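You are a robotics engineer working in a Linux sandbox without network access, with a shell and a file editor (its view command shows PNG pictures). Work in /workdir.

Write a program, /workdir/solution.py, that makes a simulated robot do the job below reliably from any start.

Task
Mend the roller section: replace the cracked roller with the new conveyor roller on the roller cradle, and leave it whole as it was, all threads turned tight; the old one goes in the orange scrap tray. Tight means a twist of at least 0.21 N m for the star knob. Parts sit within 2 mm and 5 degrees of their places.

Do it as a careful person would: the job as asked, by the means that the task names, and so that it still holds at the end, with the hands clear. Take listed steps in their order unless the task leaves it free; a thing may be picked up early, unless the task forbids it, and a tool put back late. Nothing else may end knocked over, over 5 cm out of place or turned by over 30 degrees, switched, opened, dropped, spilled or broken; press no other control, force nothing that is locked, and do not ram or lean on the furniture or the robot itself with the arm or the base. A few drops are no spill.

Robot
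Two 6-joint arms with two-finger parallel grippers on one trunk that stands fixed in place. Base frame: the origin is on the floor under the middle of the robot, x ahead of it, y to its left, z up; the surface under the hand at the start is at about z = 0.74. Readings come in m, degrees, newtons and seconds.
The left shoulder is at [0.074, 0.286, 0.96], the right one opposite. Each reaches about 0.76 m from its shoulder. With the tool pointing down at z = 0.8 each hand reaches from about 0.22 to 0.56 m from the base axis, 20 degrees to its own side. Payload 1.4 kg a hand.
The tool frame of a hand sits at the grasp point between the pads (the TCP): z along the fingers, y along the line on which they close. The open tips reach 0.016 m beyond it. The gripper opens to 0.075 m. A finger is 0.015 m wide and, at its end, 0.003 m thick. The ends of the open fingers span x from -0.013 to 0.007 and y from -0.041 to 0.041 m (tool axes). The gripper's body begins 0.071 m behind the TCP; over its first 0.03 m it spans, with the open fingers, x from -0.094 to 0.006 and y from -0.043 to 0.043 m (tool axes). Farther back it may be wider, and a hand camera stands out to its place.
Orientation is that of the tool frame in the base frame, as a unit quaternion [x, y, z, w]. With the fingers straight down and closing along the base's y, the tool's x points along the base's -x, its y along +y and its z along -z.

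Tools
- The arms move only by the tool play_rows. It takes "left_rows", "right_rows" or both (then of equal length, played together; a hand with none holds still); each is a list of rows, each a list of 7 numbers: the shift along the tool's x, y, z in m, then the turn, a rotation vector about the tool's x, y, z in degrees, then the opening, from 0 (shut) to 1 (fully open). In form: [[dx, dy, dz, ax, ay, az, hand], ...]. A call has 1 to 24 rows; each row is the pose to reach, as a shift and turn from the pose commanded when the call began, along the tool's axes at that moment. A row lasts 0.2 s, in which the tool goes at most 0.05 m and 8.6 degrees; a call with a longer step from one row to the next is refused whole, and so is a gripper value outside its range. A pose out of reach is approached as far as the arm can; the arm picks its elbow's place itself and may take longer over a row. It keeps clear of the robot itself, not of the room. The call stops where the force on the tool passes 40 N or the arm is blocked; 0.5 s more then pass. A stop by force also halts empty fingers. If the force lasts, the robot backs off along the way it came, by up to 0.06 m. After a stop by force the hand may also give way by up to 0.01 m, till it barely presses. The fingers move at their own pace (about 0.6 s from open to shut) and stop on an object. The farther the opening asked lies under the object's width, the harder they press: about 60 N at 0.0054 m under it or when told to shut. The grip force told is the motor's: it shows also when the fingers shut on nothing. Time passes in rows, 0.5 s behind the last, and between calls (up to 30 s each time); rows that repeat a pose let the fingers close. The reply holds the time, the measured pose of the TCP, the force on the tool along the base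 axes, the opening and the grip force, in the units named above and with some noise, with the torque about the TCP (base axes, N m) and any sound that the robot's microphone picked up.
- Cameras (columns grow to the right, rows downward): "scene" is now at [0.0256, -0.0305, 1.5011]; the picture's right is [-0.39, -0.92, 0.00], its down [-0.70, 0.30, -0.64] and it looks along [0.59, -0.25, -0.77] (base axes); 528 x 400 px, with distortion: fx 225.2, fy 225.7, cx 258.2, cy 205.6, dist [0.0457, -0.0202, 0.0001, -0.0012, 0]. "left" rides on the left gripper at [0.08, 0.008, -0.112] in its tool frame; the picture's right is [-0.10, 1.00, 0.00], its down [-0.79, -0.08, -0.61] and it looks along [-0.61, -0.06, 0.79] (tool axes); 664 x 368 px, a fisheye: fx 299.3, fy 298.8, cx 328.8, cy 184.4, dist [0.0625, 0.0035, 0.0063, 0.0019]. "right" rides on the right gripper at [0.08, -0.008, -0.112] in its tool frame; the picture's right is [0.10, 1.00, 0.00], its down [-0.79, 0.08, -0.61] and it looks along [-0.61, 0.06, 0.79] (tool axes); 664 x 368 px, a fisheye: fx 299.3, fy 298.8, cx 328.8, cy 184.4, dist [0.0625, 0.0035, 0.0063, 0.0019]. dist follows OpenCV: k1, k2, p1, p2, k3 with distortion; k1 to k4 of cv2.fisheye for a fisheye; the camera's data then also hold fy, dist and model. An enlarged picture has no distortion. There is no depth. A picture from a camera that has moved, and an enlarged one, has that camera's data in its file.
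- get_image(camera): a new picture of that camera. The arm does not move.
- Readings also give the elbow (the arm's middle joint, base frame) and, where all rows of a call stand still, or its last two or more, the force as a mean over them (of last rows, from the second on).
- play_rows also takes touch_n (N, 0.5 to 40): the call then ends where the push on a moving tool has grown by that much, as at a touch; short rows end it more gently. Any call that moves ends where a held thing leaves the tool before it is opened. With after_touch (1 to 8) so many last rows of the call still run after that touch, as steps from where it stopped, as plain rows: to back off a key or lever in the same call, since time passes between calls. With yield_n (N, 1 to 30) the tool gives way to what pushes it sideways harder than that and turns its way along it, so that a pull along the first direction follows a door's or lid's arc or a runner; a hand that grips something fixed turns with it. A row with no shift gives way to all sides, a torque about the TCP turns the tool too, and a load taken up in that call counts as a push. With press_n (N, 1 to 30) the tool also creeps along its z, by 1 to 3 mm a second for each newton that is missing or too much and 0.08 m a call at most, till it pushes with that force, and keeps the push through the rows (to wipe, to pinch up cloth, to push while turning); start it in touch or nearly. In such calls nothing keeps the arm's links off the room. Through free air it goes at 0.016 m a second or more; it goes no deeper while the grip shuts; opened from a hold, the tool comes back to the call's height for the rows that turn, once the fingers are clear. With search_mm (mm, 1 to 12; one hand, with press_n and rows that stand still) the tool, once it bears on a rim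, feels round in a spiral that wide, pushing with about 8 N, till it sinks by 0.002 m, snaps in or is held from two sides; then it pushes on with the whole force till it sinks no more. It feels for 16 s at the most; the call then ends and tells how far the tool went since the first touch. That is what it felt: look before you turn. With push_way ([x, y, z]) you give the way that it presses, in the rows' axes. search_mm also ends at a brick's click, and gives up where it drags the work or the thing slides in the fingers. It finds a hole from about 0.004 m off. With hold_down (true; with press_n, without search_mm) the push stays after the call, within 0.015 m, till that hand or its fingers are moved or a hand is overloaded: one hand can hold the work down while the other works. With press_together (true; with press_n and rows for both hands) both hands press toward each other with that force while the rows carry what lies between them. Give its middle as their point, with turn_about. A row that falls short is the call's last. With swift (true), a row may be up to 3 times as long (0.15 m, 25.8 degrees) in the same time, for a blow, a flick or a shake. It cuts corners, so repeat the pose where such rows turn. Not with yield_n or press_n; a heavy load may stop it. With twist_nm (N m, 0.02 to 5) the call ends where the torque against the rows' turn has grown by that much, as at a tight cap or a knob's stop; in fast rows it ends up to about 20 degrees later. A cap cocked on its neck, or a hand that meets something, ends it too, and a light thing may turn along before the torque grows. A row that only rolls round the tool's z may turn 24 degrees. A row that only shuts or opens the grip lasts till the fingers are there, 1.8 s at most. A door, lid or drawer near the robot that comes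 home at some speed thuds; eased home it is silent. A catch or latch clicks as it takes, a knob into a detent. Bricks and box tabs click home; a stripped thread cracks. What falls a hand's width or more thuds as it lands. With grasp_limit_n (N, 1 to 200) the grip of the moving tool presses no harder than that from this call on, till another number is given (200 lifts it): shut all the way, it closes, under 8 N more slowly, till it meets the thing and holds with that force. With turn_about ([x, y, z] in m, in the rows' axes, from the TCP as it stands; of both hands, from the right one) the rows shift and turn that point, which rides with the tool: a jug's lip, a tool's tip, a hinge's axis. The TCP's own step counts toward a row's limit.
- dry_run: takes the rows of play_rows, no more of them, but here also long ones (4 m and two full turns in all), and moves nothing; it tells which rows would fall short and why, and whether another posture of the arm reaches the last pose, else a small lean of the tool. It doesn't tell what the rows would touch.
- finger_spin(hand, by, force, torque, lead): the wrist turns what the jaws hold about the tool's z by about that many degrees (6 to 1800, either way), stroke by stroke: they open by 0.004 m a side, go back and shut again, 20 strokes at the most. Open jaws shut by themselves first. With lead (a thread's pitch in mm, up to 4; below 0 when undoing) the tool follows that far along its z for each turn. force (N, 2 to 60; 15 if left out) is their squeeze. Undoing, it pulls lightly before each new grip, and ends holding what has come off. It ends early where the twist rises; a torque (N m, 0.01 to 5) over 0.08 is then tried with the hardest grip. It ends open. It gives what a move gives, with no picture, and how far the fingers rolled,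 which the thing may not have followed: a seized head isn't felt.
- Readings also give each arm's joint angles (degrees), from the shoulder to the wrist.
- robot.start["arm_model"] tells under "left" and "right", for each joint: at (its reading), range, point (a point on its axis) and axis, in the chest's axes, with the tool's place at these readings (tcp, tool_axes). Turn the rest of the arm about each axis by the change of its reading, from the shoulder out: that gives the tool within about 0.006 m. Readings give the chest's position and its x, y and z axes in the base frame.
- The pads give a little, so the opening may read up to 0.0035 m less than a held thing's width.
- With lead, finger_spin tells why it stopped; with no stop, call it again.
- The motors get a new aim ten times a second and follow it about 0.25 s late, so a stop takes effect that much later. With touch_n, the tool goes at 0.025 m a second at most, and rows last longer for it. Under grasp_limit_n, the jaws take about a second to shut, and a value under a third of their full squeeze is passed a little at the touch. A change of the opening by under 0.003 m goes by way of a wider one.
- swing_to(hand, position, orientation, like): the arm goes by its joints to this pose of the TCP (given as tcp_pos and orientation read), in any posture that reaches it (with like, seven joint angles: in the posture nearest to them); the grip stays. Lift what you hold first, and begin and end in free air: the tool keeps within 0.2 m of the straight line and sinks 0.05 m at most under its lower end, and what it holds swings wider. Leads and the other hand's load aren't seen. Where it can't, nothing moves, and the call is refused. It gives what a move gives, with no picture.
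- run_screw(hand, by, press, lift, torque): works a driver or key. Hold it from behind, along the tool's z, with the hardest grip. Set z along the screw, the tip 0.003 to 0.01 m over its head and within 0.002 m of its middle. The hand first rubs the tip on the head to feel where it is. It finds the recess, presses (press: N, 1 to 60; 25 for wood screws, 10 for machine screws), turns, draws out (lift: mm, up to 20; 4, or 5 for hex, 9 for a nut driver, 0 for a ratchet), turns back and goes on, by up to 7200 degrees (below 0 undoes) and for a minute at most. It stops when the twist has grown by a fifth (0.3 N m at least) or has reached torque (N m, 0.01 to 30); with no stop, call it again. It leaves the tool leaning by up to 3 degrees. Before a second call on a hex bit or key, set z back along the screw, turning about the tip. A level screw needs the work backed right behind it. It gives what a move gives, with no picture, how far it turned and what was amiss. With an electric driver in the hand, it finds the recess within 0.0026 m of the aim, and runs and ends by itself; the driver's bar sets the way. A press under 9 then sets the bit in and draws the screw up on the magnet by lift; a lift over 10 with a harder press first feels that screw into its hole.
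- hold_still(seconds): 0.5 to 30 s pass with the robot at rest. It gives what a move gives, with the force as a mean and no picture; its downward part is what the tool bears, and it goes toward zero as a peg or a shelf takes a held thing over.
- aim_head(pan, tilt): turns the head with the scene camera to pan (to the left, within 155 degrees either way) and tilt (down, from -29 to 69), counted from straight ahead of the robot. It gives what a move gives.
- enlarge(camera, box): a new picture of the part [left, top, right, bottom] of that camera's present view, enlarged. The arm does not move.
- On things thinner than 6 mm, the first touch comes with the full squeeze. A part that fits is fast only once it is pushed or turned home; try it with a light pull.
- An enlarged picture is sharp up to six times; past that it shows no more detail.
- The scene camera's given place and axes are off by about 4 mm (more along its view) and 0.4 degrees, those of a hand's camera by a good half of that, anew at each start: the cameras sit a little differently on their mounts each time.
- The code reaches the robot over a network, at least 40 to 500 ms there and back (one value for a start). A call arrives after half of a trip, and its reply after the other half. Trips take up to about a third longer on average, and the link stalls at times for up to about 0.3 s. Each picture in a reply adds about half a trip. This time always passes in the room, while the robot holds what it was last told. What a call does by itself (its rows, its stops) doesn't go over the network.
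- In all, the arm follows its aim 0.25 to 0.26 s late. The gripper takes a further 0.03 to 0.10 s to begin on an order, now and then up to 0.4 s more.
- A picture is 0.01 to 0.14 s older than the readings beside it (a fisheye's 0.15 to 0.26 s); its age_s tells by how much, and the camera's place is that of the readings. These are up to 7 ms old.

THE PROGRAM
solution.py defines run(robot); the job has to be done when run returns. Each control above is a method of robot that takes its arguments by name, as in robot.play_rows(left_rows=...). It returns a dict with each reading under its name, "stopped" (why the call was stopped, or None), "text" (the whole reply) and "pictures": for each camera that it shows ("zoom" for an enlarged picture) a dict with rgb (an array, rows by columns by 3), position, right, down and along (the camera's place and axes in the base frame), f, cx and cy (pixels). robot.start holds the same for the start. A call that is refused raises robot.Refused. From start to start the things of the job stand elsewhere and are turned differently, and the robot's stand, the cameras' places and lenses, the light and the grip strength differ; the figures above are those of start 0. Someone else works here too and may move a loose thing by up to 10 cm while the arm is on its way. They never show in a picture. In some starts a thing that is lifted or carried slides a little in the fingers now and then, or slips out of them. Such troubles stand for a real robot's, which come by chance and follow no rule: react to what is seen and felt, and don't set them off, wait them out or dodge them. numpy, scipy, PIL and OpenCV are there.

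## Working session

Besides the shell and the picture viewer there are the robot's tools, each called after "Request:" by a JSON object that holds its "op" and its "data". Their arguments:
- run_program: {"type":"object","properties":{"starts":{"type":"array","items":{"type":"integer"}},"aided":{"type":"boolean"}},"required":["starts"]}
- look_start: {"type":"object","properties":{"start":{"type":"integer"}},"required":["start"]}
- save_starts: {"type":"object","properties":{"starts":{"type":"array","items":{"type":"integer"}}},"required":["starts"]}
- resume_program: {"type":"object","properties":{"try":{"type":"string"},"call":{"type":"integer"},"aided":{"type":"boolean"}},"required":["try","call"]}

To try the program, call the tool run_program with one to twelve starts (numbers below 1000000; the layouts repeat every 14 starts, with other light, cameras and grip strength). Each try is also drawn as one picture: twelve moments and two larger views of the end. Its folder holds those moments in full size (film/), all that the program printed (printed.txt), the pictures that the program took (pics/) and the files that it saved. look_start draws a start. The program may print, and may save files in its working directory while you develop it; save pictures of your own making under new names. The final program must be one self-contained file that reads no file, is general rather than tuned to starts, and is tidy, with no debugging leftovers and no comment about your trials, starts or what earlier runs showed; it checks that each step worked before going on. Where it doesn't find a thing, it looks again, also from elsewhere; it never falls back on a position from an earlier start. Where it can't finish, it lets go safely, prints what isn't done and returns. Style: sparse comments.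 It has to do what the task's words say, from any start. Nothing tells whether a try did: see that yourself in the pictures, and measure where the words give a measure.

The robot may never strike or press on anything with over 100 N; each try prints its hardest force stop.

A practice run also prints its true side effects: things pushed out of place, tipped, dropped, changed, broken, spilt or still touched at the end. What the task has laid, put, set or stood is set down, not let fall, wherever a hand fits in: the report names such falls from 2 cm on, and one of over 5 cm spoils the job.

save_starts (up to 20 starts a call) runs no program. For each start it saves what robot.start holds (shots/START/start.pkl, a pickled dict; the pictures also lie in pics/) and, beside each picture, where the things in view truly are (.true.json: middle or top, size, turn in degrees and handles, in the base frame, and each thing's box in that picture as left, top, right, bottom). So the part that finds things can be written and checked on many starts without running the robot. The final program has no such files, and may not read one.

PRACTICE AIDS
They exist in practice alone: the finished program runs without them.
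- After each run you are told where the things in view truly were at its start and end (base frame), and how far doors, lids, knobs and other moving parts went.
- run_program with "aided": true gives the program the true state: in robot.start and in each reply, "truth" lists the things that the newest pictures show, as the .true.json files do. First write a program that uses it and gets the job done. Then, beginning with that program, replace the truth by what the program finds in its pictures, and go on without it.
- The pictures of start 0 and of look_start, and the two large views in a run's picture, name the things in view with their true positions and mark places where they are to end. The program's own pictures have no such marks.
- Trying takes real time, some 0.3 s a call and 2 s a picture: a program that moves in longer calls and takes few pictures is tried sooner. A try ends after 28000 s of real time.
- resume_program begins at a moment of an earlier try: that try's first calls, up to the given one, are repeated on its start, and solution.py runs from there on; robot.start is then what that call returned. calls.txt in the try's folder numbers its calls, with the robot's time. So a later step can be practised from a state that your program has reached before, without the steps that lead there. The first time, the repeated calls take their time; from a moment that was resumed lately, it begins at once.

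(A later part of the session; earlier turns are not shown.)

```bash
cd /workdir; cat src/a_geom.py src/b_vision.py
```

```text
"""Replace the cracked roller of the roller section.

The near star knob and guide rail come off, the cracked roller is tilted out from under
the far rail, the new one goes in the same way, and rail and knob go back on.

All places are given in the section's frame: origin in the middle, level with the top of
its walls, x across and away from the robot, y along it. The arms' readings are corrected
by matching edge models of the parts to the hand cameras' pictures.
"""
import cv2
import numpy as np
from scipy.spatial.transform import Rotation

inv, norm = np.linalg.inv, np.linalg.norm
X, Y, Z = np.eye(3)
DEG = np.pi / 180

BENCH_HEIGHT = 0.74
TABLE = -0.05
RAIL_X = 0.06
RAIL_HALF = np.array([0.15, 0.009, 0.01])
PIN_Y = 0.1016
SLOTS = (np.arange(6) - 2.5) * 0.0508
AXLE_Z = -0.0055
ROLLER_R = 0.0125
KNOB_Z = 0.03
OPEN = 0.075
PITCH = 25
LEANS = (-35, 43)
HOVER = 0.05
SHOULDERS = np.array([(0.074, 0.286, 0.96), (0.074, -0.286, 0.96)])
ROBOT_BOXES = [((0, 0, 0.7), (0.18, 0.45, 0.19)), *[(at, (0.07, 0.07, 0.1)) for at in SHOULDERS]]
CLOSE_UP = [182, 68, 482, 368]


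class Trouble(Exception):
    """A step did not work."""


# Geometry

def rot(v):
    return Rotation.from_rotvec(v).as_matrix()


def rotvec(R):
    return Rotation.from_matrix(R).as_rotvec()


def frame(p=(0, 0, 0), R=np.eye(3)):
    T = np.eye(4)
    T[:3, :3], T[:3, 3] = R, p
    return T


def turn(axis, degrees):
    return frame(R=rot(axis * degrees * DEG))


def lying(x, y, z, yaw):
    return frame((x, y, z)) @ turn(Z, yaw)


def heading(T):
    return np.arctan2(T[1, 0], T[0, 0]) / DEG


def apply(T, points):
    return np.asarray(points) @ T[:3, :3].T + T[:3, 3]


def unit(v):
    return v / (norm(v, axis=-1, keepdims=True) + 1e-15)


def diff(A, B):
    return np.r_[A[:3, 3] - B[:3, 3], rotvec(A[:3, :3] @ B[:3, :3].T)]


def nudge(T, d):
    return frame(T[:3, 3] + d[:3], rot(d[3:]) @ T[:3, :3])


def corners(middle, half, n=2):
    grid = np.stack(np.meshgrid(*[np.linspace(-1, 1, n)] * 3), -1).reshape(-1, 3)
    return np.asarray(middle) + grid * half


def level(T, long=True):
    """T with its y axis level, and its x axis too unless the thing is long."""
    x = unit(T[:3, 0] * [1, 1, long])
    y = unit(np.cross(Z, x))
    return frame(T[:3, 3], np.c_[x, y, np.cross(x, y)])


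def down(yaw=0, tilt=0, roll=0):
    """Fingers down; tilt leans them along the heading, roll about it."""
    return turn(Z, yaw) @ turn(X, roll) @ turn(Y, 180 - tilt)


# Pictures

class View:
    def __init__(self, picture):
        self.focal = np.array([picture["f"], picture.get("fy", picture["f"])])
        self.centre = np.array([picture["cx"], picture["cy"]])
        self.lens, self.dist = picture.get("model"), picture.get("dist")
        self.number = picture.get("number")  #dev
        axes = np.array([picture["right"], picture["down"], picture["along"]]).T
        self.given = self.pose = frame(picture["position"], rot(rotvec(axes)))
        image = cv2.GaussianBlur(picture["rgb"].astype(np.float32), (0, 0), 0.7)
        logs = np.log(image[::4, ::4].reshape(-1, 3) + 4)
        self.image = image / np.exp(np.median(logs - logs.mean(1, keepdims=True), 0))
        self.mask = np.ones(image.shape[:2], np.uint8)

    def pixels(self, points):
        """Picture places of points in the camera's frame."""
        k = self.dist
        if self.lens == "fisheye":
            r = norm(points[..., :2], axis=-1) + 1e-12
            a = np.arctan2(r, points[..., 2])
            u = points[..., :2] * (a * np.polyval([*k[3::-1], 1], a * a) / r)[..., None]
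        else:
            u = points[..., :2] / np.maximum(points[..., 2:], 1e-3)
            if self.lens:
                x, y = u[..., 0], u[..., 1]
                r2 = np.minimum(x * x + y * y, 3)
                g = np.polyval([k[4], k[1], k[0], 1], r2)
                u = np.stack([x * g + 2 * k[2] * x * y + k[3] * (r2 + 2 * x * x),
                              y * g + 2 * k[3] * x * y + k[2] * (r2 + 2 * y * y)], -1)
        return np.clip(u * self.focal + self.centre, -5000, 5000)

    def project(self, points):
        return self.pixels(apply(inv(self.pose), points))

    def sample(self, u):
        u = u.astype(np.float32)
        return cv2.remap(self.image, u[..., 0], u[..., 1], cv2.INTER_LINEAR,
                         borderMode=cv2.BORDER_REPLICATE)

    def sees(self, u):
        ok = ((u > 3) & (u < np.array(self.mask.shape[::-1]) - 4)).all(-1)
        i = np.rint(u[ok]).astype(int)
        ok[ok] = self.mask[i[:, 1], i[:, 0]] > 0
        return ok

    def hide(self, points, margin=3):
        hull = cv2.convexHull(np.rint(self.project(points)).astype(np.int32))
        cv2.fillConvexPoly(self.mask, hull, 0)
        cv2.polylines(self.mask, [hull], True, 0, 2 * margin)

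    def without(self, *solids):
        other = object.__new__(View)
        other.__dict__ = dict(self.__dict__, mask=self.mask.copy())
        for points in solids:
            other.hide(points)
        return other


# Edge models: rows of point, direction, outward side, and the colour that falls off outward

BRIGHT = np.ones(3) / 3
DARK = -BRIGHT
BLUE = np.array([-1.3, -0.5, 1.6])
TAN = np.array([1.0, 0.6, -1.5])
ORANGE = np.array([0.8, -0.2, -0.6])


def edges(points, along, outward, colour):
    return np.hstack([np.broadcast_to(a, points.shape) for a in (points, along, outward, colour)])


def line(a, b, outward, colour, gap=0.004):
    a, b = np.asarray(a, float), np.asarray(b, float)
    n = int(np.ceil(norm(b - a) / gap))
    return edges(a + np.outer((np.arange(n) + 0.5) / n, b - a), unit(b - a), outward, colour)


def circle(n):
    a = np.arange(n) * 2 * np.pi / n
    return np.c_[np.cos(a), np.sin(a), 0 * a]


def hole(middle, radius):
    ring = circle(12)
    return edges(middle + radius * ring, np.cross(Z, ring), ring, DARK)


def outline(points, eye, colour, gap=0.003):
    """The silhouette of a convex solid."""
    middle = points.mean(0)
    rays = unit(points - eye)
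    ahead = unit(rays.mean(0))
    side = unit(np.cross(ahead, np.eye(3)[abs(ahead).argmin()]))
    flat = rays @ np.c_[side, np.cross(ahead, side)] / np.maximum(rays @ ahead, 0.02)[:, None]
    a = points[cv2.convexHull(1e3 * flat.astype(np.float32), returnPoints=False)[:, 0]]
    span = np.roll(a, -1, 0) - a
    outward = unit(np.cross(span, a - eye))
    outward *= np.sign(((a - middle) * outward).sum(1))[:, None]
    around = np.r_[0, np.cumsum(norm(np.cross(span, unit(a + span / 2 - eye)), axis=1))]
    part, i = np.modf(np.interp(np.arange(gap / 2, around[-1], gap), around, np.arange(len(a) + 1)))
    i = i.astype(int)
    return edges(a[i] + span[i] * part[:, None], unit(span[i]), outward[i], colour)


def unhidden(model, eye, boxes):
    points = model[:, :3]
    ray = np.where(abs(eye - points) < 1e-9, 1e-9, eye - points)
    seen = np.ones(len(points), bool)
    for middle, half in boxes:
        t = [(np.add(middle, s * np.asarray(half)) - points) / ray for s in (-1, 1)]
        enter, leave = np.minimum(*t).max(1), np.maximum(*t).min(1)
        seen &= (leave < np.maximum(enter, 0)) | (enter > 1)
    return model[seen]


def visible(view, M, model):
    """Points, picture places, picture normals and colours of a model at M in the camera."""
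    rows = model(inv(M)[:3, 3])
    points = apply(M, rows[:, :3])
    u = view.pixels(points)
    along, outward = (view.pixels(points + 1e-4 * rows[:, i:i + 3] @ M[:3, :3].T) - u for i in (3, 6))
    normals = unit(along)[:, ::-1] * [-1, 1]
    normals *= np.where((normals * outward).sum(1) < 0, -1, 1)[:, None]
    ok = view.sees(u) & (points[:, 2] > 0.02)
    return points[ok], u[ok], normals[ok], rows[ok, 9:]


def nearest_edges(view, u, normals, colours, reach):
    t = np.arange(-reach - 1.5, reach + 1.6, 0.5)
    across = u[:, None] + normals[:, None] * t[:, None]
    along = (normals[:, ::-1] * [-1, 1])[:, None]
    profile = sum(view.sample(across + k * along) for k in (-1, 0, 1)) / 3
    level = (profile * colours[:, None]).sum(-1) / (profile.mean((1, 2)) + 25)[:, None]
    fall = level[:, :-2] - level[:, 2:]
    mid, t = fall[:, 1:-1], t[2:-2]
    merit = np.minimum(mid, 0.15) * np.exp(-0.5 * (t / reach) ** 2) + 1e-3 * mid
    merit *= (mid >= fall[:, :-2]) & (mid > fall[:, 2:])
    best = merit.argmax(1)
    a, b, c = (fall[np.arange(len(u)), best + k] for k in range(3))
    weight = np.clip((b - 0.015) / 0.05, 0, 1) * (merit.max(1) > 0)
    return (t[best] + 0.25 * (a - c) / np.minimum(a - 2 * b + c, -1e-6)) * (weight > 0), weight


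class Match:
    """Fits models, which share the pose M in the camera, to their views.

    spread is the prior covariance of a shift and turn along the model's own axes.
    """

    def __init__(self, pairs, M, spread, reach=8):
        prior, x = inv(spread), np.zeros(6)
        self.M, self.share, self.count = M, 0.0, 0
        for reach in np.geomspace(reach, 1.5, 7):
            found = [self.measure(view, model, reach) for view, model in pairs]
            J, gap, weight = (np.concatenate(a) for a in zip(*found))
            if len(gap) < 8:
                return
            step = np.zeros(6)
            for i in range(6):
                scale = max(0.5, 0.6 * reach * 0.7 ** i)
                w = weight / (1 + ((gap - J @ step) / scale) ** 2) ** 2
                self.cov = inv(J.T @ (J * w[:, None]) + prior)
                step = self.cov @ (J.T @ (w * gap) - prior @ x)
            x = x + step
            self.M = M @ nudge(np.eye(4), x)
        good = (abs(gap - J @ step) < 0.8) & (weight > 0.3)
        self.share, self.count, self.change = good.mean(), good.sum(), x

    def measure(self, view, model, reach):
        points, u, normals, colours = visible(view, self.M, model)
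        if not len(u):
            return np.zeros((0, 6)), np.zeros(0), np.zeros(0)
        shift = np.stack([((view.pixels(points + 1e-5 * axis) - u) * normals).sum(1) / 1e-5
                          for axis in self.M[:3, :3].T], 1)
        J = np.c_[shift, np.cross(apply(inv(self.M), points), shift)]
        return J, *nearest_edges(view, u, normals, colours, reach)


def spread(shift_mm, turn_deg):
    return np.diag(np.r_[np.ones(3) / 1000 * shift_mm, np.ones(3) * DEG * turn_deg] ** 2)


def best_shift(view, poses, model, span, step=3):
    """The pose, of those given, and the shift in the picture that suit the model best."""
    smooth = cv2.GaussianBlur(view.image, (0, 0), 0.7 * step)
    smooth = np.log(smooth + 25)
    slopes = [cv2.Sobel(smooth, -1, *d) / 8 for d in ((1, 0), (0, 1))]
    steps = np.arange(-(span // step), span // step + 1) * step
    shifts = np.stack(np.meshgrid(steps, steps), -1).reshape(-1, 2)
    best = (-np.inf, poses[0], np.zeros(2))
    for M in poses:
        _, u, normals, colours = visible(view, M, model)
        if len(u) < 8:
            continue
        keep = slice(None, None, 1 + len(u) // 400)
        at = np.rint(u[keep, None] + shifts).astype(int).clip(0, np.array(view.mask.shape[::-1]) - 1)
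        at = at[..., 1], at[..., 0]
        rise = sum((slope[at] * colours[keep, None]).sum(-1) * normals[keep, None, i]
                   for i, slope in enumerate(slopes))
        score = (np.tanh(-12 * step * rise) * view.mask[at]).mean(0)
        if score.max() > best[0]:
            best = (score.max(), M, shifts[score.argmax()])
    return best[1], best[2] / view.focal


class Plan:
    """A view redrawn from above for things at height z."""

    def __init__(self, view, z, low, high, cell):
        self.cell = cell
        x, y = np.meshgrid(np.arange(low[0], high[0], cell), np.arange(low[1], high[1], cell))
        self.points = np.stack([x, y, np.full_like(x, z)], -1)
        u = view.project(self.points)
        self.seen = view.sees(u)
        logs = np.log(view.sample(u) + 4)
        self.logs = logs - (np.median(logs[self.seen], 0) if self.seen.any() else 0)
        self.light = self.logs.mean(-1)

    def mean(self, values, kernel):
        seen = self.seen.astype(np.float32)
        total, part = (cv2.filter2D(a, -1, kernel / kernel.sum(), borderType=cv2.BORDER_CONSTANT)
                       for a in (values.astype(np.float32) * seen, seen))
        return total / np.maximum(part, 0.05), part

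    def axes(self, radius, yaw):
        n = int(radius / self.cell) + 1
        x, y = np.meshgrid(*[np.arange(-n, n + 1) * self.cell] * 2)
        c, s = np.cos(yaw * DEG), np.sin(yaw * DEG)
        return abs(c * x + s * y), abs(c * y - s * x)

    def bar(self, values, half, yaw, gap, rim=0.014):
        """How much a rectangle of that half size stands out from its surroundings."""
        a, b = self.axes(norm(half + gap + rim), yaw)
        inside, part = self.mean(values, 1.0 * ((a < half[0]) & (b < half[1])))
        outside = np.maximum(a - half[0], b - half[1])
        around = self.mean(values, 1.0 * ((outside > gap) & (outside < gap + rim)))[0]
        return (inside - around) * np.clip(part / 0.6, 0, 1) * (0.8 + 0.2 * part)

    def peaks(self, score, yaws, count=3, apart=0.04):
        maps = np.array([score(yaw) for yaw in yaws])
        best, found = maps.max(0), []
        for _ in range(count):
            i = np.unravel_index(best.argmax(), best.shape)
            found.append((best[i], lying(*self.points[i], yaws[maps[:, i[0], i[1]].argmax()])))
            best[norm(self.points - self.points[i], axis=-1) < apart] = -1
        return found
```

```bash
cd /workdir; cat src/c_parts.py src/d_arm.py
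```

```text
# The parts; rollers and rails lie along their own x

ROLLER_BODY = np.vstack([circle(32)[:, [2, 0, 1]] * r + X * x * s
                         for x, r in ((0.048, 0.0123), (0.05, 0.0103)) for s in (-1, 1)])
FINGER = np.array([[6.6, 19.0, -40.4], [6.3, 7.43, -12.07], [6.0, 2.69, 16.13], [5.25, 0.1, 15.5],
                   [-4.97, 0.05, 15.38], [-18.0, 0.09, 1.05], [-51.1, 2.4, -35.2]]) / 1000

# Boxes as (middle, half size); of each pair, the near one comes first
WALLS = [((s * RAIL_X, 0, -0.025), (0.009, 0.152, 0.0245)) for s in (-1, 1)]
RAILS = [((s * RAIL_X, 0, 0.01), (0.009, 0.15, 0.0105)) for s in (-1, 1)]
KNOBS = [((s * RAIL_X, 0, 0.032), (0.017, 0.017, 0.013)) for s in (-1, 1)]
BODIES = [((0, y, AXLE_Z), (0.0505, 0.011, 0.012)) for y in SLOTS]
STUD = ((-RAIL_X, 0, 0.016), (0.005, 0.005, 0.017))
FLANGE = ((0, 0, -0.046), (0.092, 0.153, 0.004))
WHOLE = [((0, 0, -0.015), (0.07, 0.153, 0.035)), *KNOBS]


def box_distance(points, boxes):
    return min((abs(points - middle) - half).max(1).min() for middle, half in boxes)


def roller_edges(colour):
    return lambda eye: outline(ROLLER_BODY, eye, colour, 0.002)


def rail_edges(eye):
    holes = [hole([x, 0, 0.01], r) for x, r in ((-PIN_Y, 0.0034), (0, 0.0045), (PIN_Y, 0.0034))]
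    return np.vstack([outline(corners(0, RAIL_HALF - 0.00015), eye, BRIGHT), *holes])


def knob_edges(eye):
    rim = circle(60) * (0.0147 + 0.001 * np.cos(np.arange(60) * np.pi / 5))[:, None]
    if abs(unit(eye)[2]) < 0.5:
        hub = 0.009 * circle(24) - Z * 0.01
        return outline(np.vstack([rim + Z * 0.009, rim - Z * 0.0045, hub]), eye, DARK, 0.0015)
    along = unit(np.roll(rim, -1, 0) - np.roll(rim, 1, 0))
    outward = np.cross(along, Z)
    lower = ((eye - rim) * outward).sum(1) * eye[2] > 0
    rim = rim + np.outer(np.where(lower, -0.0045, 0.009), Z)
    steady = abs((unit(eye - rim) * outward).sum(1)) > 0.08
    return np.vstack([edges(rim, along, outward, DARK)[steady], hole(Z * 0.01 * np.sign(eye[2]), 0.0036)])


def tray_edges(eye):
    rim = 0.008 * circle(16) + np.sign(circle(16) + 1e-9) * [0.077, 0.047, 0]
    return outline(np.vstack([rim + Z * 0.0175, rim - Z * 0.0175]), eye, ORANGE)


class Part:
    """A loose thing; gap is how far the fingertips stay above its underside.

    fitted: it is in its place. fallen: it may lie anywhere, in any attitude.
    """

    def __init__(self, name, half, model, colour, gap=0.002):
        self.name, self.half, self.edges, self.colour, self.gap = name, np.array(half), model, colour, gap
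        self.width, self.long = 2 * half[1], half[0] > 1.2 * half[1]
        self.pose = self.home = None
        self.fitted = self.fallen = False

    def solid(self, T, n=2):
        return apply(T, corners(0, self.half, n))

    def seen_at(self, T):
        """Takes a new pose, without swapping the ends of the part."""
        swapped = self.pose is not None and T[:3, 0] @ self.pose[:3, 0] < 0
        self.pose = T @ turn(Z, 180 * swapped)
        self.fallen &= T[2, 2] < 0.99 or T[2, 3] > TABLE + self.half[2] + 0.012

    def at_home(self):
        """Whether it is on the stud, or a roller in its slots."""
        if self.home is None:
            return False
        off = inv(self.home) @ self.pose
        in_line = abs(off[0, 0]) > 0.985 or self.home[0, 3] == -RAIL_X
        return norm(off[:2, 3]) < 0.011 and abs(off[2, 3] - 0.006) < 0.018 and off[2, 2] > 0.97 and in_line

    def distance(self, points):
        return box_distance(apply(inv(self.pose), points), [(0, self.half)])


def finger_edges(opening):
    rows = []
    for s in (-1, 1):
        points = FINGER * [1, s, 1] + Y * s * opening / 2
        for a, b, outward in zip(points, points[1:], (s * Y, s * Y, X + Z, -s * Y, -s * Y, -s * Y)):
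            rows.append(line(a + 0.12 * (b - a), b - 0.12 * (b - a), outward, DARK, norm(b - a) / 10))
    return lambda eye: np.vstack(rows)


def gripper_solids(opening):
    """Points of the convex pieces of the gripper: fingertips, finger roots, body."""
    def piece(levels, s):
        return np.array([[x, s * (opening / 2 + y), z]
                         for z in np.linspace(*levels, 5)
                         for x in np.linspace(0.0065, 0.9 * z - 0.0195, 5)
                         for y in (0, np.interp(z, [-0.07, -0.012, 0.016], [0.033, 0.0075, 0.003]))])
    fingers = [piece(levels, s) for levels in ((0.016, -0.012), (-0.012, -0.07)) for s in (-1, 1)]
    return fingers + [corners((-0.04, 0, -0.086), (0.054, max(0.05, opening / 2 + 0.035), 0.016), 6)]


def hand_points(opening):
    wrist = corners((-0.044, 0, -0.17), (0.05, 0.05, 0.07), 4)
    camera = corners((0.055, 0, -0.125), (0.045, 0.025, 0.025), 3)
    return np.vstack([*gripper_solids(opening), wrist, camera])


def slot_pose(index):
    return frame((0, SLOTS[index], AXLE_Z))


def rail_seat(side):
    return lying(side * RAIL_X, 0, RAIL_HALF[2], 90)


def section_edges(rollers, near_rail):
    """rollers: the colour of each roller that is in its place, by slot."""
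    sides, rails, knobs = ((-1, 1), RAILS, KNOBS) if near_rail else ((1,), RAILS[1:], [STUD, KNOBS[1]])

    def placed(T, model, eye):
        rows = model(apply(inv(T), eye))
        return np.hstack([apply(T, rows[:, :3]), rows[:, 3:6] @ T[:3, :3].T,
                          rows[:, 6:9] @ T[:3, :3].T, rows[:, 9:]])

    def model(eye):
        rows = [unhidden(placed(rail_seat(s), rail_edges, eye), eye, knobs + BODIES) for s in sides]
        rows += [unhidden(placed(slot_pose(i), roller_edges(colour), eye), eye,
                          knobs + WALLS + rails + BODIES[:i] + BODIES[i + 1:])
                 for i, colour in rollers.items()]
        return np.vstack(rows)
    return model


# The arms

class Chain:
    """The kinematics of one arm."""
    JOINTS = [0, 1, 3, 4, 5, 6]

    def __init__(self, start, side):
        model = start["arm_model"][side]
        chest = frame(start["chest position"], rot(rotvec(np.array(start["chest axes"]).T)))
        self.zero = np.radians(model["at"])[self.JOINTS]
        self.low, self.high = np.radians(model["range"])[self.JOINTS].T
        self.points = apply(chest, model["point"])[self.JOINTS]
        self.axes = unit(np.array(model["axis"]) @ chest[:3, :3].T)[self.JOINTS]
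        self.tool = chest @ frame(model["tcp"], rot(rotvec(np.array(model["tool_axes"]).T)))

    def forward(self, q):
        R, t, points, axes = np.eye(3), np.zeros(3), [], []
        for point, axis, Q in zip(self.points, self.axes, rot(self.axes * (q - self.zero)[:, None])):
            points.append(R @ point + t)
            axes.append(R @ axis)
            t, R = t + R @ (point - Q @ point), R @ Q
        T = frame(t, R) @ self.tool
        return T, np.c_[np.cross(axes, T[:3, 3] - points), axes].T

    def solve(self, T, q):
        """Joint angles near q for the pose T, and by how much they miss it."""
        weight = np.repeat([1, 0.2], 3)
        for _ in range(40):
            F, J = self.forward(q)
            miss, J = diff(T, F) * weight, J * weight[:, None]
            if norm(miss) < 1e-5:
                break
            step = np.linalg.solve(J.T @ J + 2e-5 * np.eye(6), J.T @ miss)
            q = np.clip(q + step * min(1, 0.4 / abs(step).max()), self.low, self.high)
        return q, norm(miss)

    def slack(self, q):
        """Degrees left to the nearest limit; a straight elbow is given more room."""
        return min(*(q - self.low), *(self.high - q), q[2] - 20 * DEG) / DEG


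class Hand:
    """An arm with its gripper and camera.

    A Kalman filter keeps the errors of the readings: an offset for each joint, the error
    of the section's place, and a second offset for each joint that fades as it moves.
    """
    WANDER = np.r_[np.zeros(12), np.radians([0.15, 0.15, 0.2, 0.25, 0.25, 0.25])] ** 2

    def __init__(self, robot, side):
        self.robot, self.side = robot, side
        self.sign = 1 if side == "left" else -1
        self.chain = Chain(robot.start, side)
        self.section = np.eye(4)
        self.errors = np.zeros(18)
        self.cov = np.diag(np.r_[np.radians([1, 2, 2, 3, 2, 3]), [0.006] * 3, 0.003, 0.003, 0.01,
                                 np.zeros(6)] ** 2 + self.WANDER)
        self.width = OPEN
        self.part = self.seat = None
        self.touching = self.awake = self.parked = False
        self.note(robot.start)
        self.command, self.rest = self.read, self.q
        self.mount = self.given_mount = inv(self.read) @ View(robot.start["pictures"][side]).given

    def note(self, reply):
        def reading(name):
            return np.array(reply[f"{self.side}_{name}"])
        self.read = frame(reading("tcp_pos"), Rotation.from_quat(reading("orientation")).as_matrix())
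        self.q = self.chain.solve(self.read, np.radians(reading("joint angles"))[Chain.JOINTS])[0]
        self.force, self.moment = reading("ft_force"), reading("moment")
        self.opening = float(reading("opening"))

    def corrected(self, q, change=0):
        errors = self.errors + change
        tool = self.chain.forward(q + errors[:6] + errors[12:])[0]
        return inv(nudge(self.section, errors[6:12])) @ tool

    @property
    def pose(self):
        return self.corrected(self.q)

    @property
    def held(self):
        return self.pose @ self.seat

    def holding(self, position, yaw):
        """The tool's pose in which the held part lies level at position, with that heading.

        For a knob, the heading is the tool's, which leans as far as the bench allows.
        """
        if self.part.long:
            return lying(*position, yaw) @ inv(self.seat)
        lean = np.arctan2(-self.seat[0, 2], -self.seat[2, 2]) / DEG
        tool = down(yaw, np.clip(lean, *LEANS))
        return frame(position - apply(tool, self.seat[:3, 3])) @ tool

    def joints(self, pose, near=None):
        """The joint readings at which the tool truly has this pose, or None."""
        offsets = self.errors[:6] + self.errors[12:]
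        goal = nudge(self.section, self.errors[6:12]) @ pose
        q, miss = self.chain.solve(goal, self.rest if near is None else near + offsets)
        return q - offsets if miss < 1e-3 else None

    def slack(self, pose):
        q = self.joints(pose)
        return -1 if q is None else self.chain.slack(q)

    def play(self, aims, **options):
        """Plays poses in the terms of the readings; tells why it stopped, if it did."""
        dev_drop(self, aims)  #dev
        base = self.command
        for i in range(0, len(aims), 24):
            steps = [inv(base) @ T for T in aims[i:i + 24]]
            rows = [[*T[:3, 3], *rotvec(T[:3, :3]) / DEG, self.width / OPEN] for T in steps]
            before = self.q
            reply = self.robot.play_rows(**{f"{self.side}_rows": np.array(rows).tolist()}, **options)
            self.note(reply)
            fade = np.r_[np.ones(12), np.exp(-abs(self.q - before) / 0.1 - 0.02)]
            self.errors = self.errors * fade
            self.cov = self.cov * np.outer(fade, fade) + np.diag((1 - fade ** 2) * self.WANDER)
            self.command, base = self.command @ steps[-1], base @ steps[-1]
            short = "out of reach" in reply["text"]
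            pull = 1 if short or reply["stopped"] else 0 if self.touching else 0.2
            self.command = nudge(self.command, pull * diff(self.read, self.command))
            dev_play(self, reply, base, options)  #dev
            if self.part and self.opening < self.part.width - 0.006:
                part, self.part = self.part, None
                part.pose, part.fallen = level(self.pose @ self.seat, False), True
                raise Trouble(f"the {part.name} slipped out of the fingers")
            if reply["stopped"]:
                if "touch_n" in options or "twist_nm" in options:
                    return reply["stopped"]
                raise Trouble(f"the {self.side} arm {reply['stopped']}")
            if short and norm(diff(aims[-1], self.read)[:3]) > 0.03:
                raise Trouble(f"the {self.side} arm fell short of its goal")

    def follow(self, poses, **options):
        q, aims = self.q, []
        for pose in poses:
            q = self.joints(pose, q)
            if q is None or self.chain.slack(q) < 0.5:
                raise Trouble(f"the {self.side} arm cannot reach {pose[:3, 3].round(2)}")
            aims.append(self.chain.forward(q)[0])
        return self.play(aims, **options)

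    def commanded(self):
        return self.pose @ inv(self.read) @ self.command

    def move(self, goal, step=0.02, turn_step=6, **options):
        start = self.commanded()
        d = diff(goal, start)
        n = int(max(norm(d[:3]) / step, norm(d[3:]) / DEG / turn_step)) + 1
        poses = [nudge(start, d * i / n) for i in range(1, n + 1)] + [goal]
        return self.follow(poses, **options)

    def shift(self, by, **options):
        return self.move(frame(by) @ self.commanded(), **options)

    def settle(self, goal, within=0.001):
        """Works off the lag of the joints by the readings; only in free air."""
        for _ in range(3):
            if self.off(goal) < within:
                return
            self.command = nudge(self.command, 0.3 * diff(self.read, self.command))
            self.move(goal)

    def creep(self, start, way, arrived, step=0.0025):
        """Edges on from start, working off the lag across the way; False where it stalls."""
        self.touching, stalls = True, 0
        for i in range(1, 20):
            before = self.pose[:3, 3] @ way
            self.follow([frame(way * step * i) @ start] * 2)
            if arrived():
                return True
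            stalls = stalls + 1 if i * step > 0.006 and self.pose[:3, 3] @ way < before + 0.3 * step else 0
            if stalls == 2:
                break
            lag, along = diff(self.read, self.command), self.section[:3, :3] @ way
            lag[:3] -= along * (lag[:3] @ along)
            self.command = nudge(self.command, 0.5 * lag)
        return False

    def off(self, goal):
        d = diff(goal, self.pose)
        return max(norm(d[:3]), 0.08 * norm(d[3:]))

    def route(self, *goals):
        """The joint angles of a way through the goals, or None."""
        stops = [self.chain.solve(self.command, self.q)[0]] + [self.joints(goal) for goal in goals]
        if any(q is None for q in stops):
            return None
        way = []
        for a, b in zip(stops, stops[1:]):
            coarse = [self.chain.forward(q)[0] for q in np.linspace(a, b, 13)]
            d = np.array([diff(A, B) for A, B in zip(coarse, coarse[1:])])
            n = 12 * max(norm(d[:, :3], axis=1).max() / 0.035, norm(d[:, 3:], axis=1).max() / DEG / 7.5)
            way += list(np.linspace(a, b, int(n) + 2)[1:])
        return way + way[-1:]

    def drive(self, way):
        if way is None:
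            raise Trouble(f"the {self.side} arm has no way to its goal")
        self.play([self.chain.forward(q)[0] for q in way])

    def open(self, width):
        self.part, self.width = None, width
        self.play([self.command])
        self.touching = False

    def shut(self, force):
        self.width, self.touching = 0, True
        self.play([self.command], grasp_limit_n=force)

    def grasp(self, part, pose, force):
        self.shut(force)
        if abs(self.opening - part.width) > 0.005:
            self.open(part.width + 0.015)
            part.fallen = True
            raise Trouble(f"the {self.side} hand missed the {part.name}")
        T = inv(self.pose) @ pose
        z = unit(T[:3, 2] * [1, 0, 1])
        y = Y if part.long else unit(np.cross(z, T[:3, 0]))
        self.part, self.seat = part, frame(T[:3, 3] * [1, 0, 1], np.c_[np.cross(y, z), y, z])

    def picture(self, box=None):
        if box:
            view = View(self.robot.enlarge(camera=self.side, box=box)["pictures"]["zoom"])
        else:
            view = View(self.robot.get_image(camera=self.side)["pictures"][self.side])
        self.read = view.given @ inv(self.given_mount)
        self.q = self.chain.solve(self.read, self.q)[0]
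        view.pose = self.pose @ self.mount
        return view

    def look(self, box=None):
        view = self.picture(box)
        for points in gripper_solids(self.opening):
            view.hide(apply(self.pose, points))
        return view

    def calibrate(self):
        """Finds how the camera sits relative to the fingers."""
        pairs = []
        for width in (OPEN, 0.03):
            self.open(width)
            pairs.append((self.picture(CLOSE_UP), finger_edges(self.opening)))
        M = inv(self.given_mount)
        _, shift = best_shift(pairs[0][0], [M], pairs[0][1], 30, 2)
        match = Match(pairs, frame((*shift * M[2, 3], 0)) @ M, spread(4, 0.15))
        dev_log("calibrate", self.side, match.share, (inv(match.M) - self.given_mount)[:3, 3] * 1000)  #dev
        if match.share > 0.55:
            self.mount = inv(match.M)
        return match.share > 0.55

    def sight(self, view, model):
        """Corrects the readings by a view of the section; tells whether that worked."""
        pose = self.pose
        J = np.array([diff(self.corrected(self.q, 1e-5 * e), pose) for e in np.eye(18)]).T / 1e-5
        expected = J @ self.cov @ J.T
        doubt = np.sqrt(np.trace(expected[3:, 3:])) / DEG
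        turns = np.arange(-6, 7, 3) if doubt > 1.5 else [0]
        M, shift = best_shift(view, [turn(Z, a) @ inv(view.pose) for a in turns], model,
                              48 if doubt > 1.5 else 15)
        M = frame(R=rot([-shift[1], shift[0], 0])) @ M
        match = Match([(view, model)], M, spread(15, 4), 10 if doubt > 1.5 else 6)
        dev_fit("sight", view, match, model)  #dev
        if match.share < 0.5 or match.count < 90:
            return False
        seen = inv(match.M) @ inv(self.mount)
        lever = np.eye(6)
        lever[:3, 3:] = np.cross(np.eye(3), seen[:3, 3]).T
        noise = lever @ match.cov @ lever.T + spread(0.1, 0.06)
        news, total = diff(seen, pose), expected + noise
        dev_log("  news", news * MM_DEG, "chi2 %.0f" % (news @ inv(total) @ news))  #dev
        if news @ inv(total) @ news > 60 and (match.share < 0.65 or match.count < 150):
            return False
        gain = self.cov @ J.T @ inv(total)
        self.errors, self.cov = self.errors + gain @ news, self.cov - gain @ J @ self.cov
        view.pose = self.pose @ self.mount
        return True

    def inspect(self, view):
        """Measures how the held part sits in the fingers, where the view shows that."""
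        part, camera = self.part, inv(self.mount)
        axes = np.kron(np.eye(2), self.seat[:3, :3].T)
        give = axes @ spread([3, 0.4, 3], [0.5, 4, 0.5 if part.long else 10]) @ axes.T
        match = Match([(view, part.edges)], camera @ self.seat, give, 6)
        if match.share < 0.85:
            poses = [camera @ nudge(self.seat, np.r_[0.003 * x, 0, 0.003 * z, Y * a * DEG]) @ turn(Z, b)
                     for x in range(-5, 6) for z in range(-3, 4) for a in range(-21, 22, 7)
                     for b in ((0,) if part.long else (0, 30))]
            other = Match([(view, part.edges)], best_shift(view, poses, part.edges, 0)[0], give, 6)
            if other.share > max(0.7, match.share + 0.1) and other.count > 1.1 * match.count:
                match = other
        dev_fit("inspect " + part.name, view, match, part.edges)  #dev
        if match.share > 0.5:
            change = diff(self.mount @ match.M, self.seat)
            dev_log("  slid", change * MM_DEG)  #dev
            within_noise = norm(change[:3]) < 0.0025 and norm(change[3:]) < 2 * DEG
            self.seat = nudge(self.seat, change * (0.4 if within_noise else 1))
```

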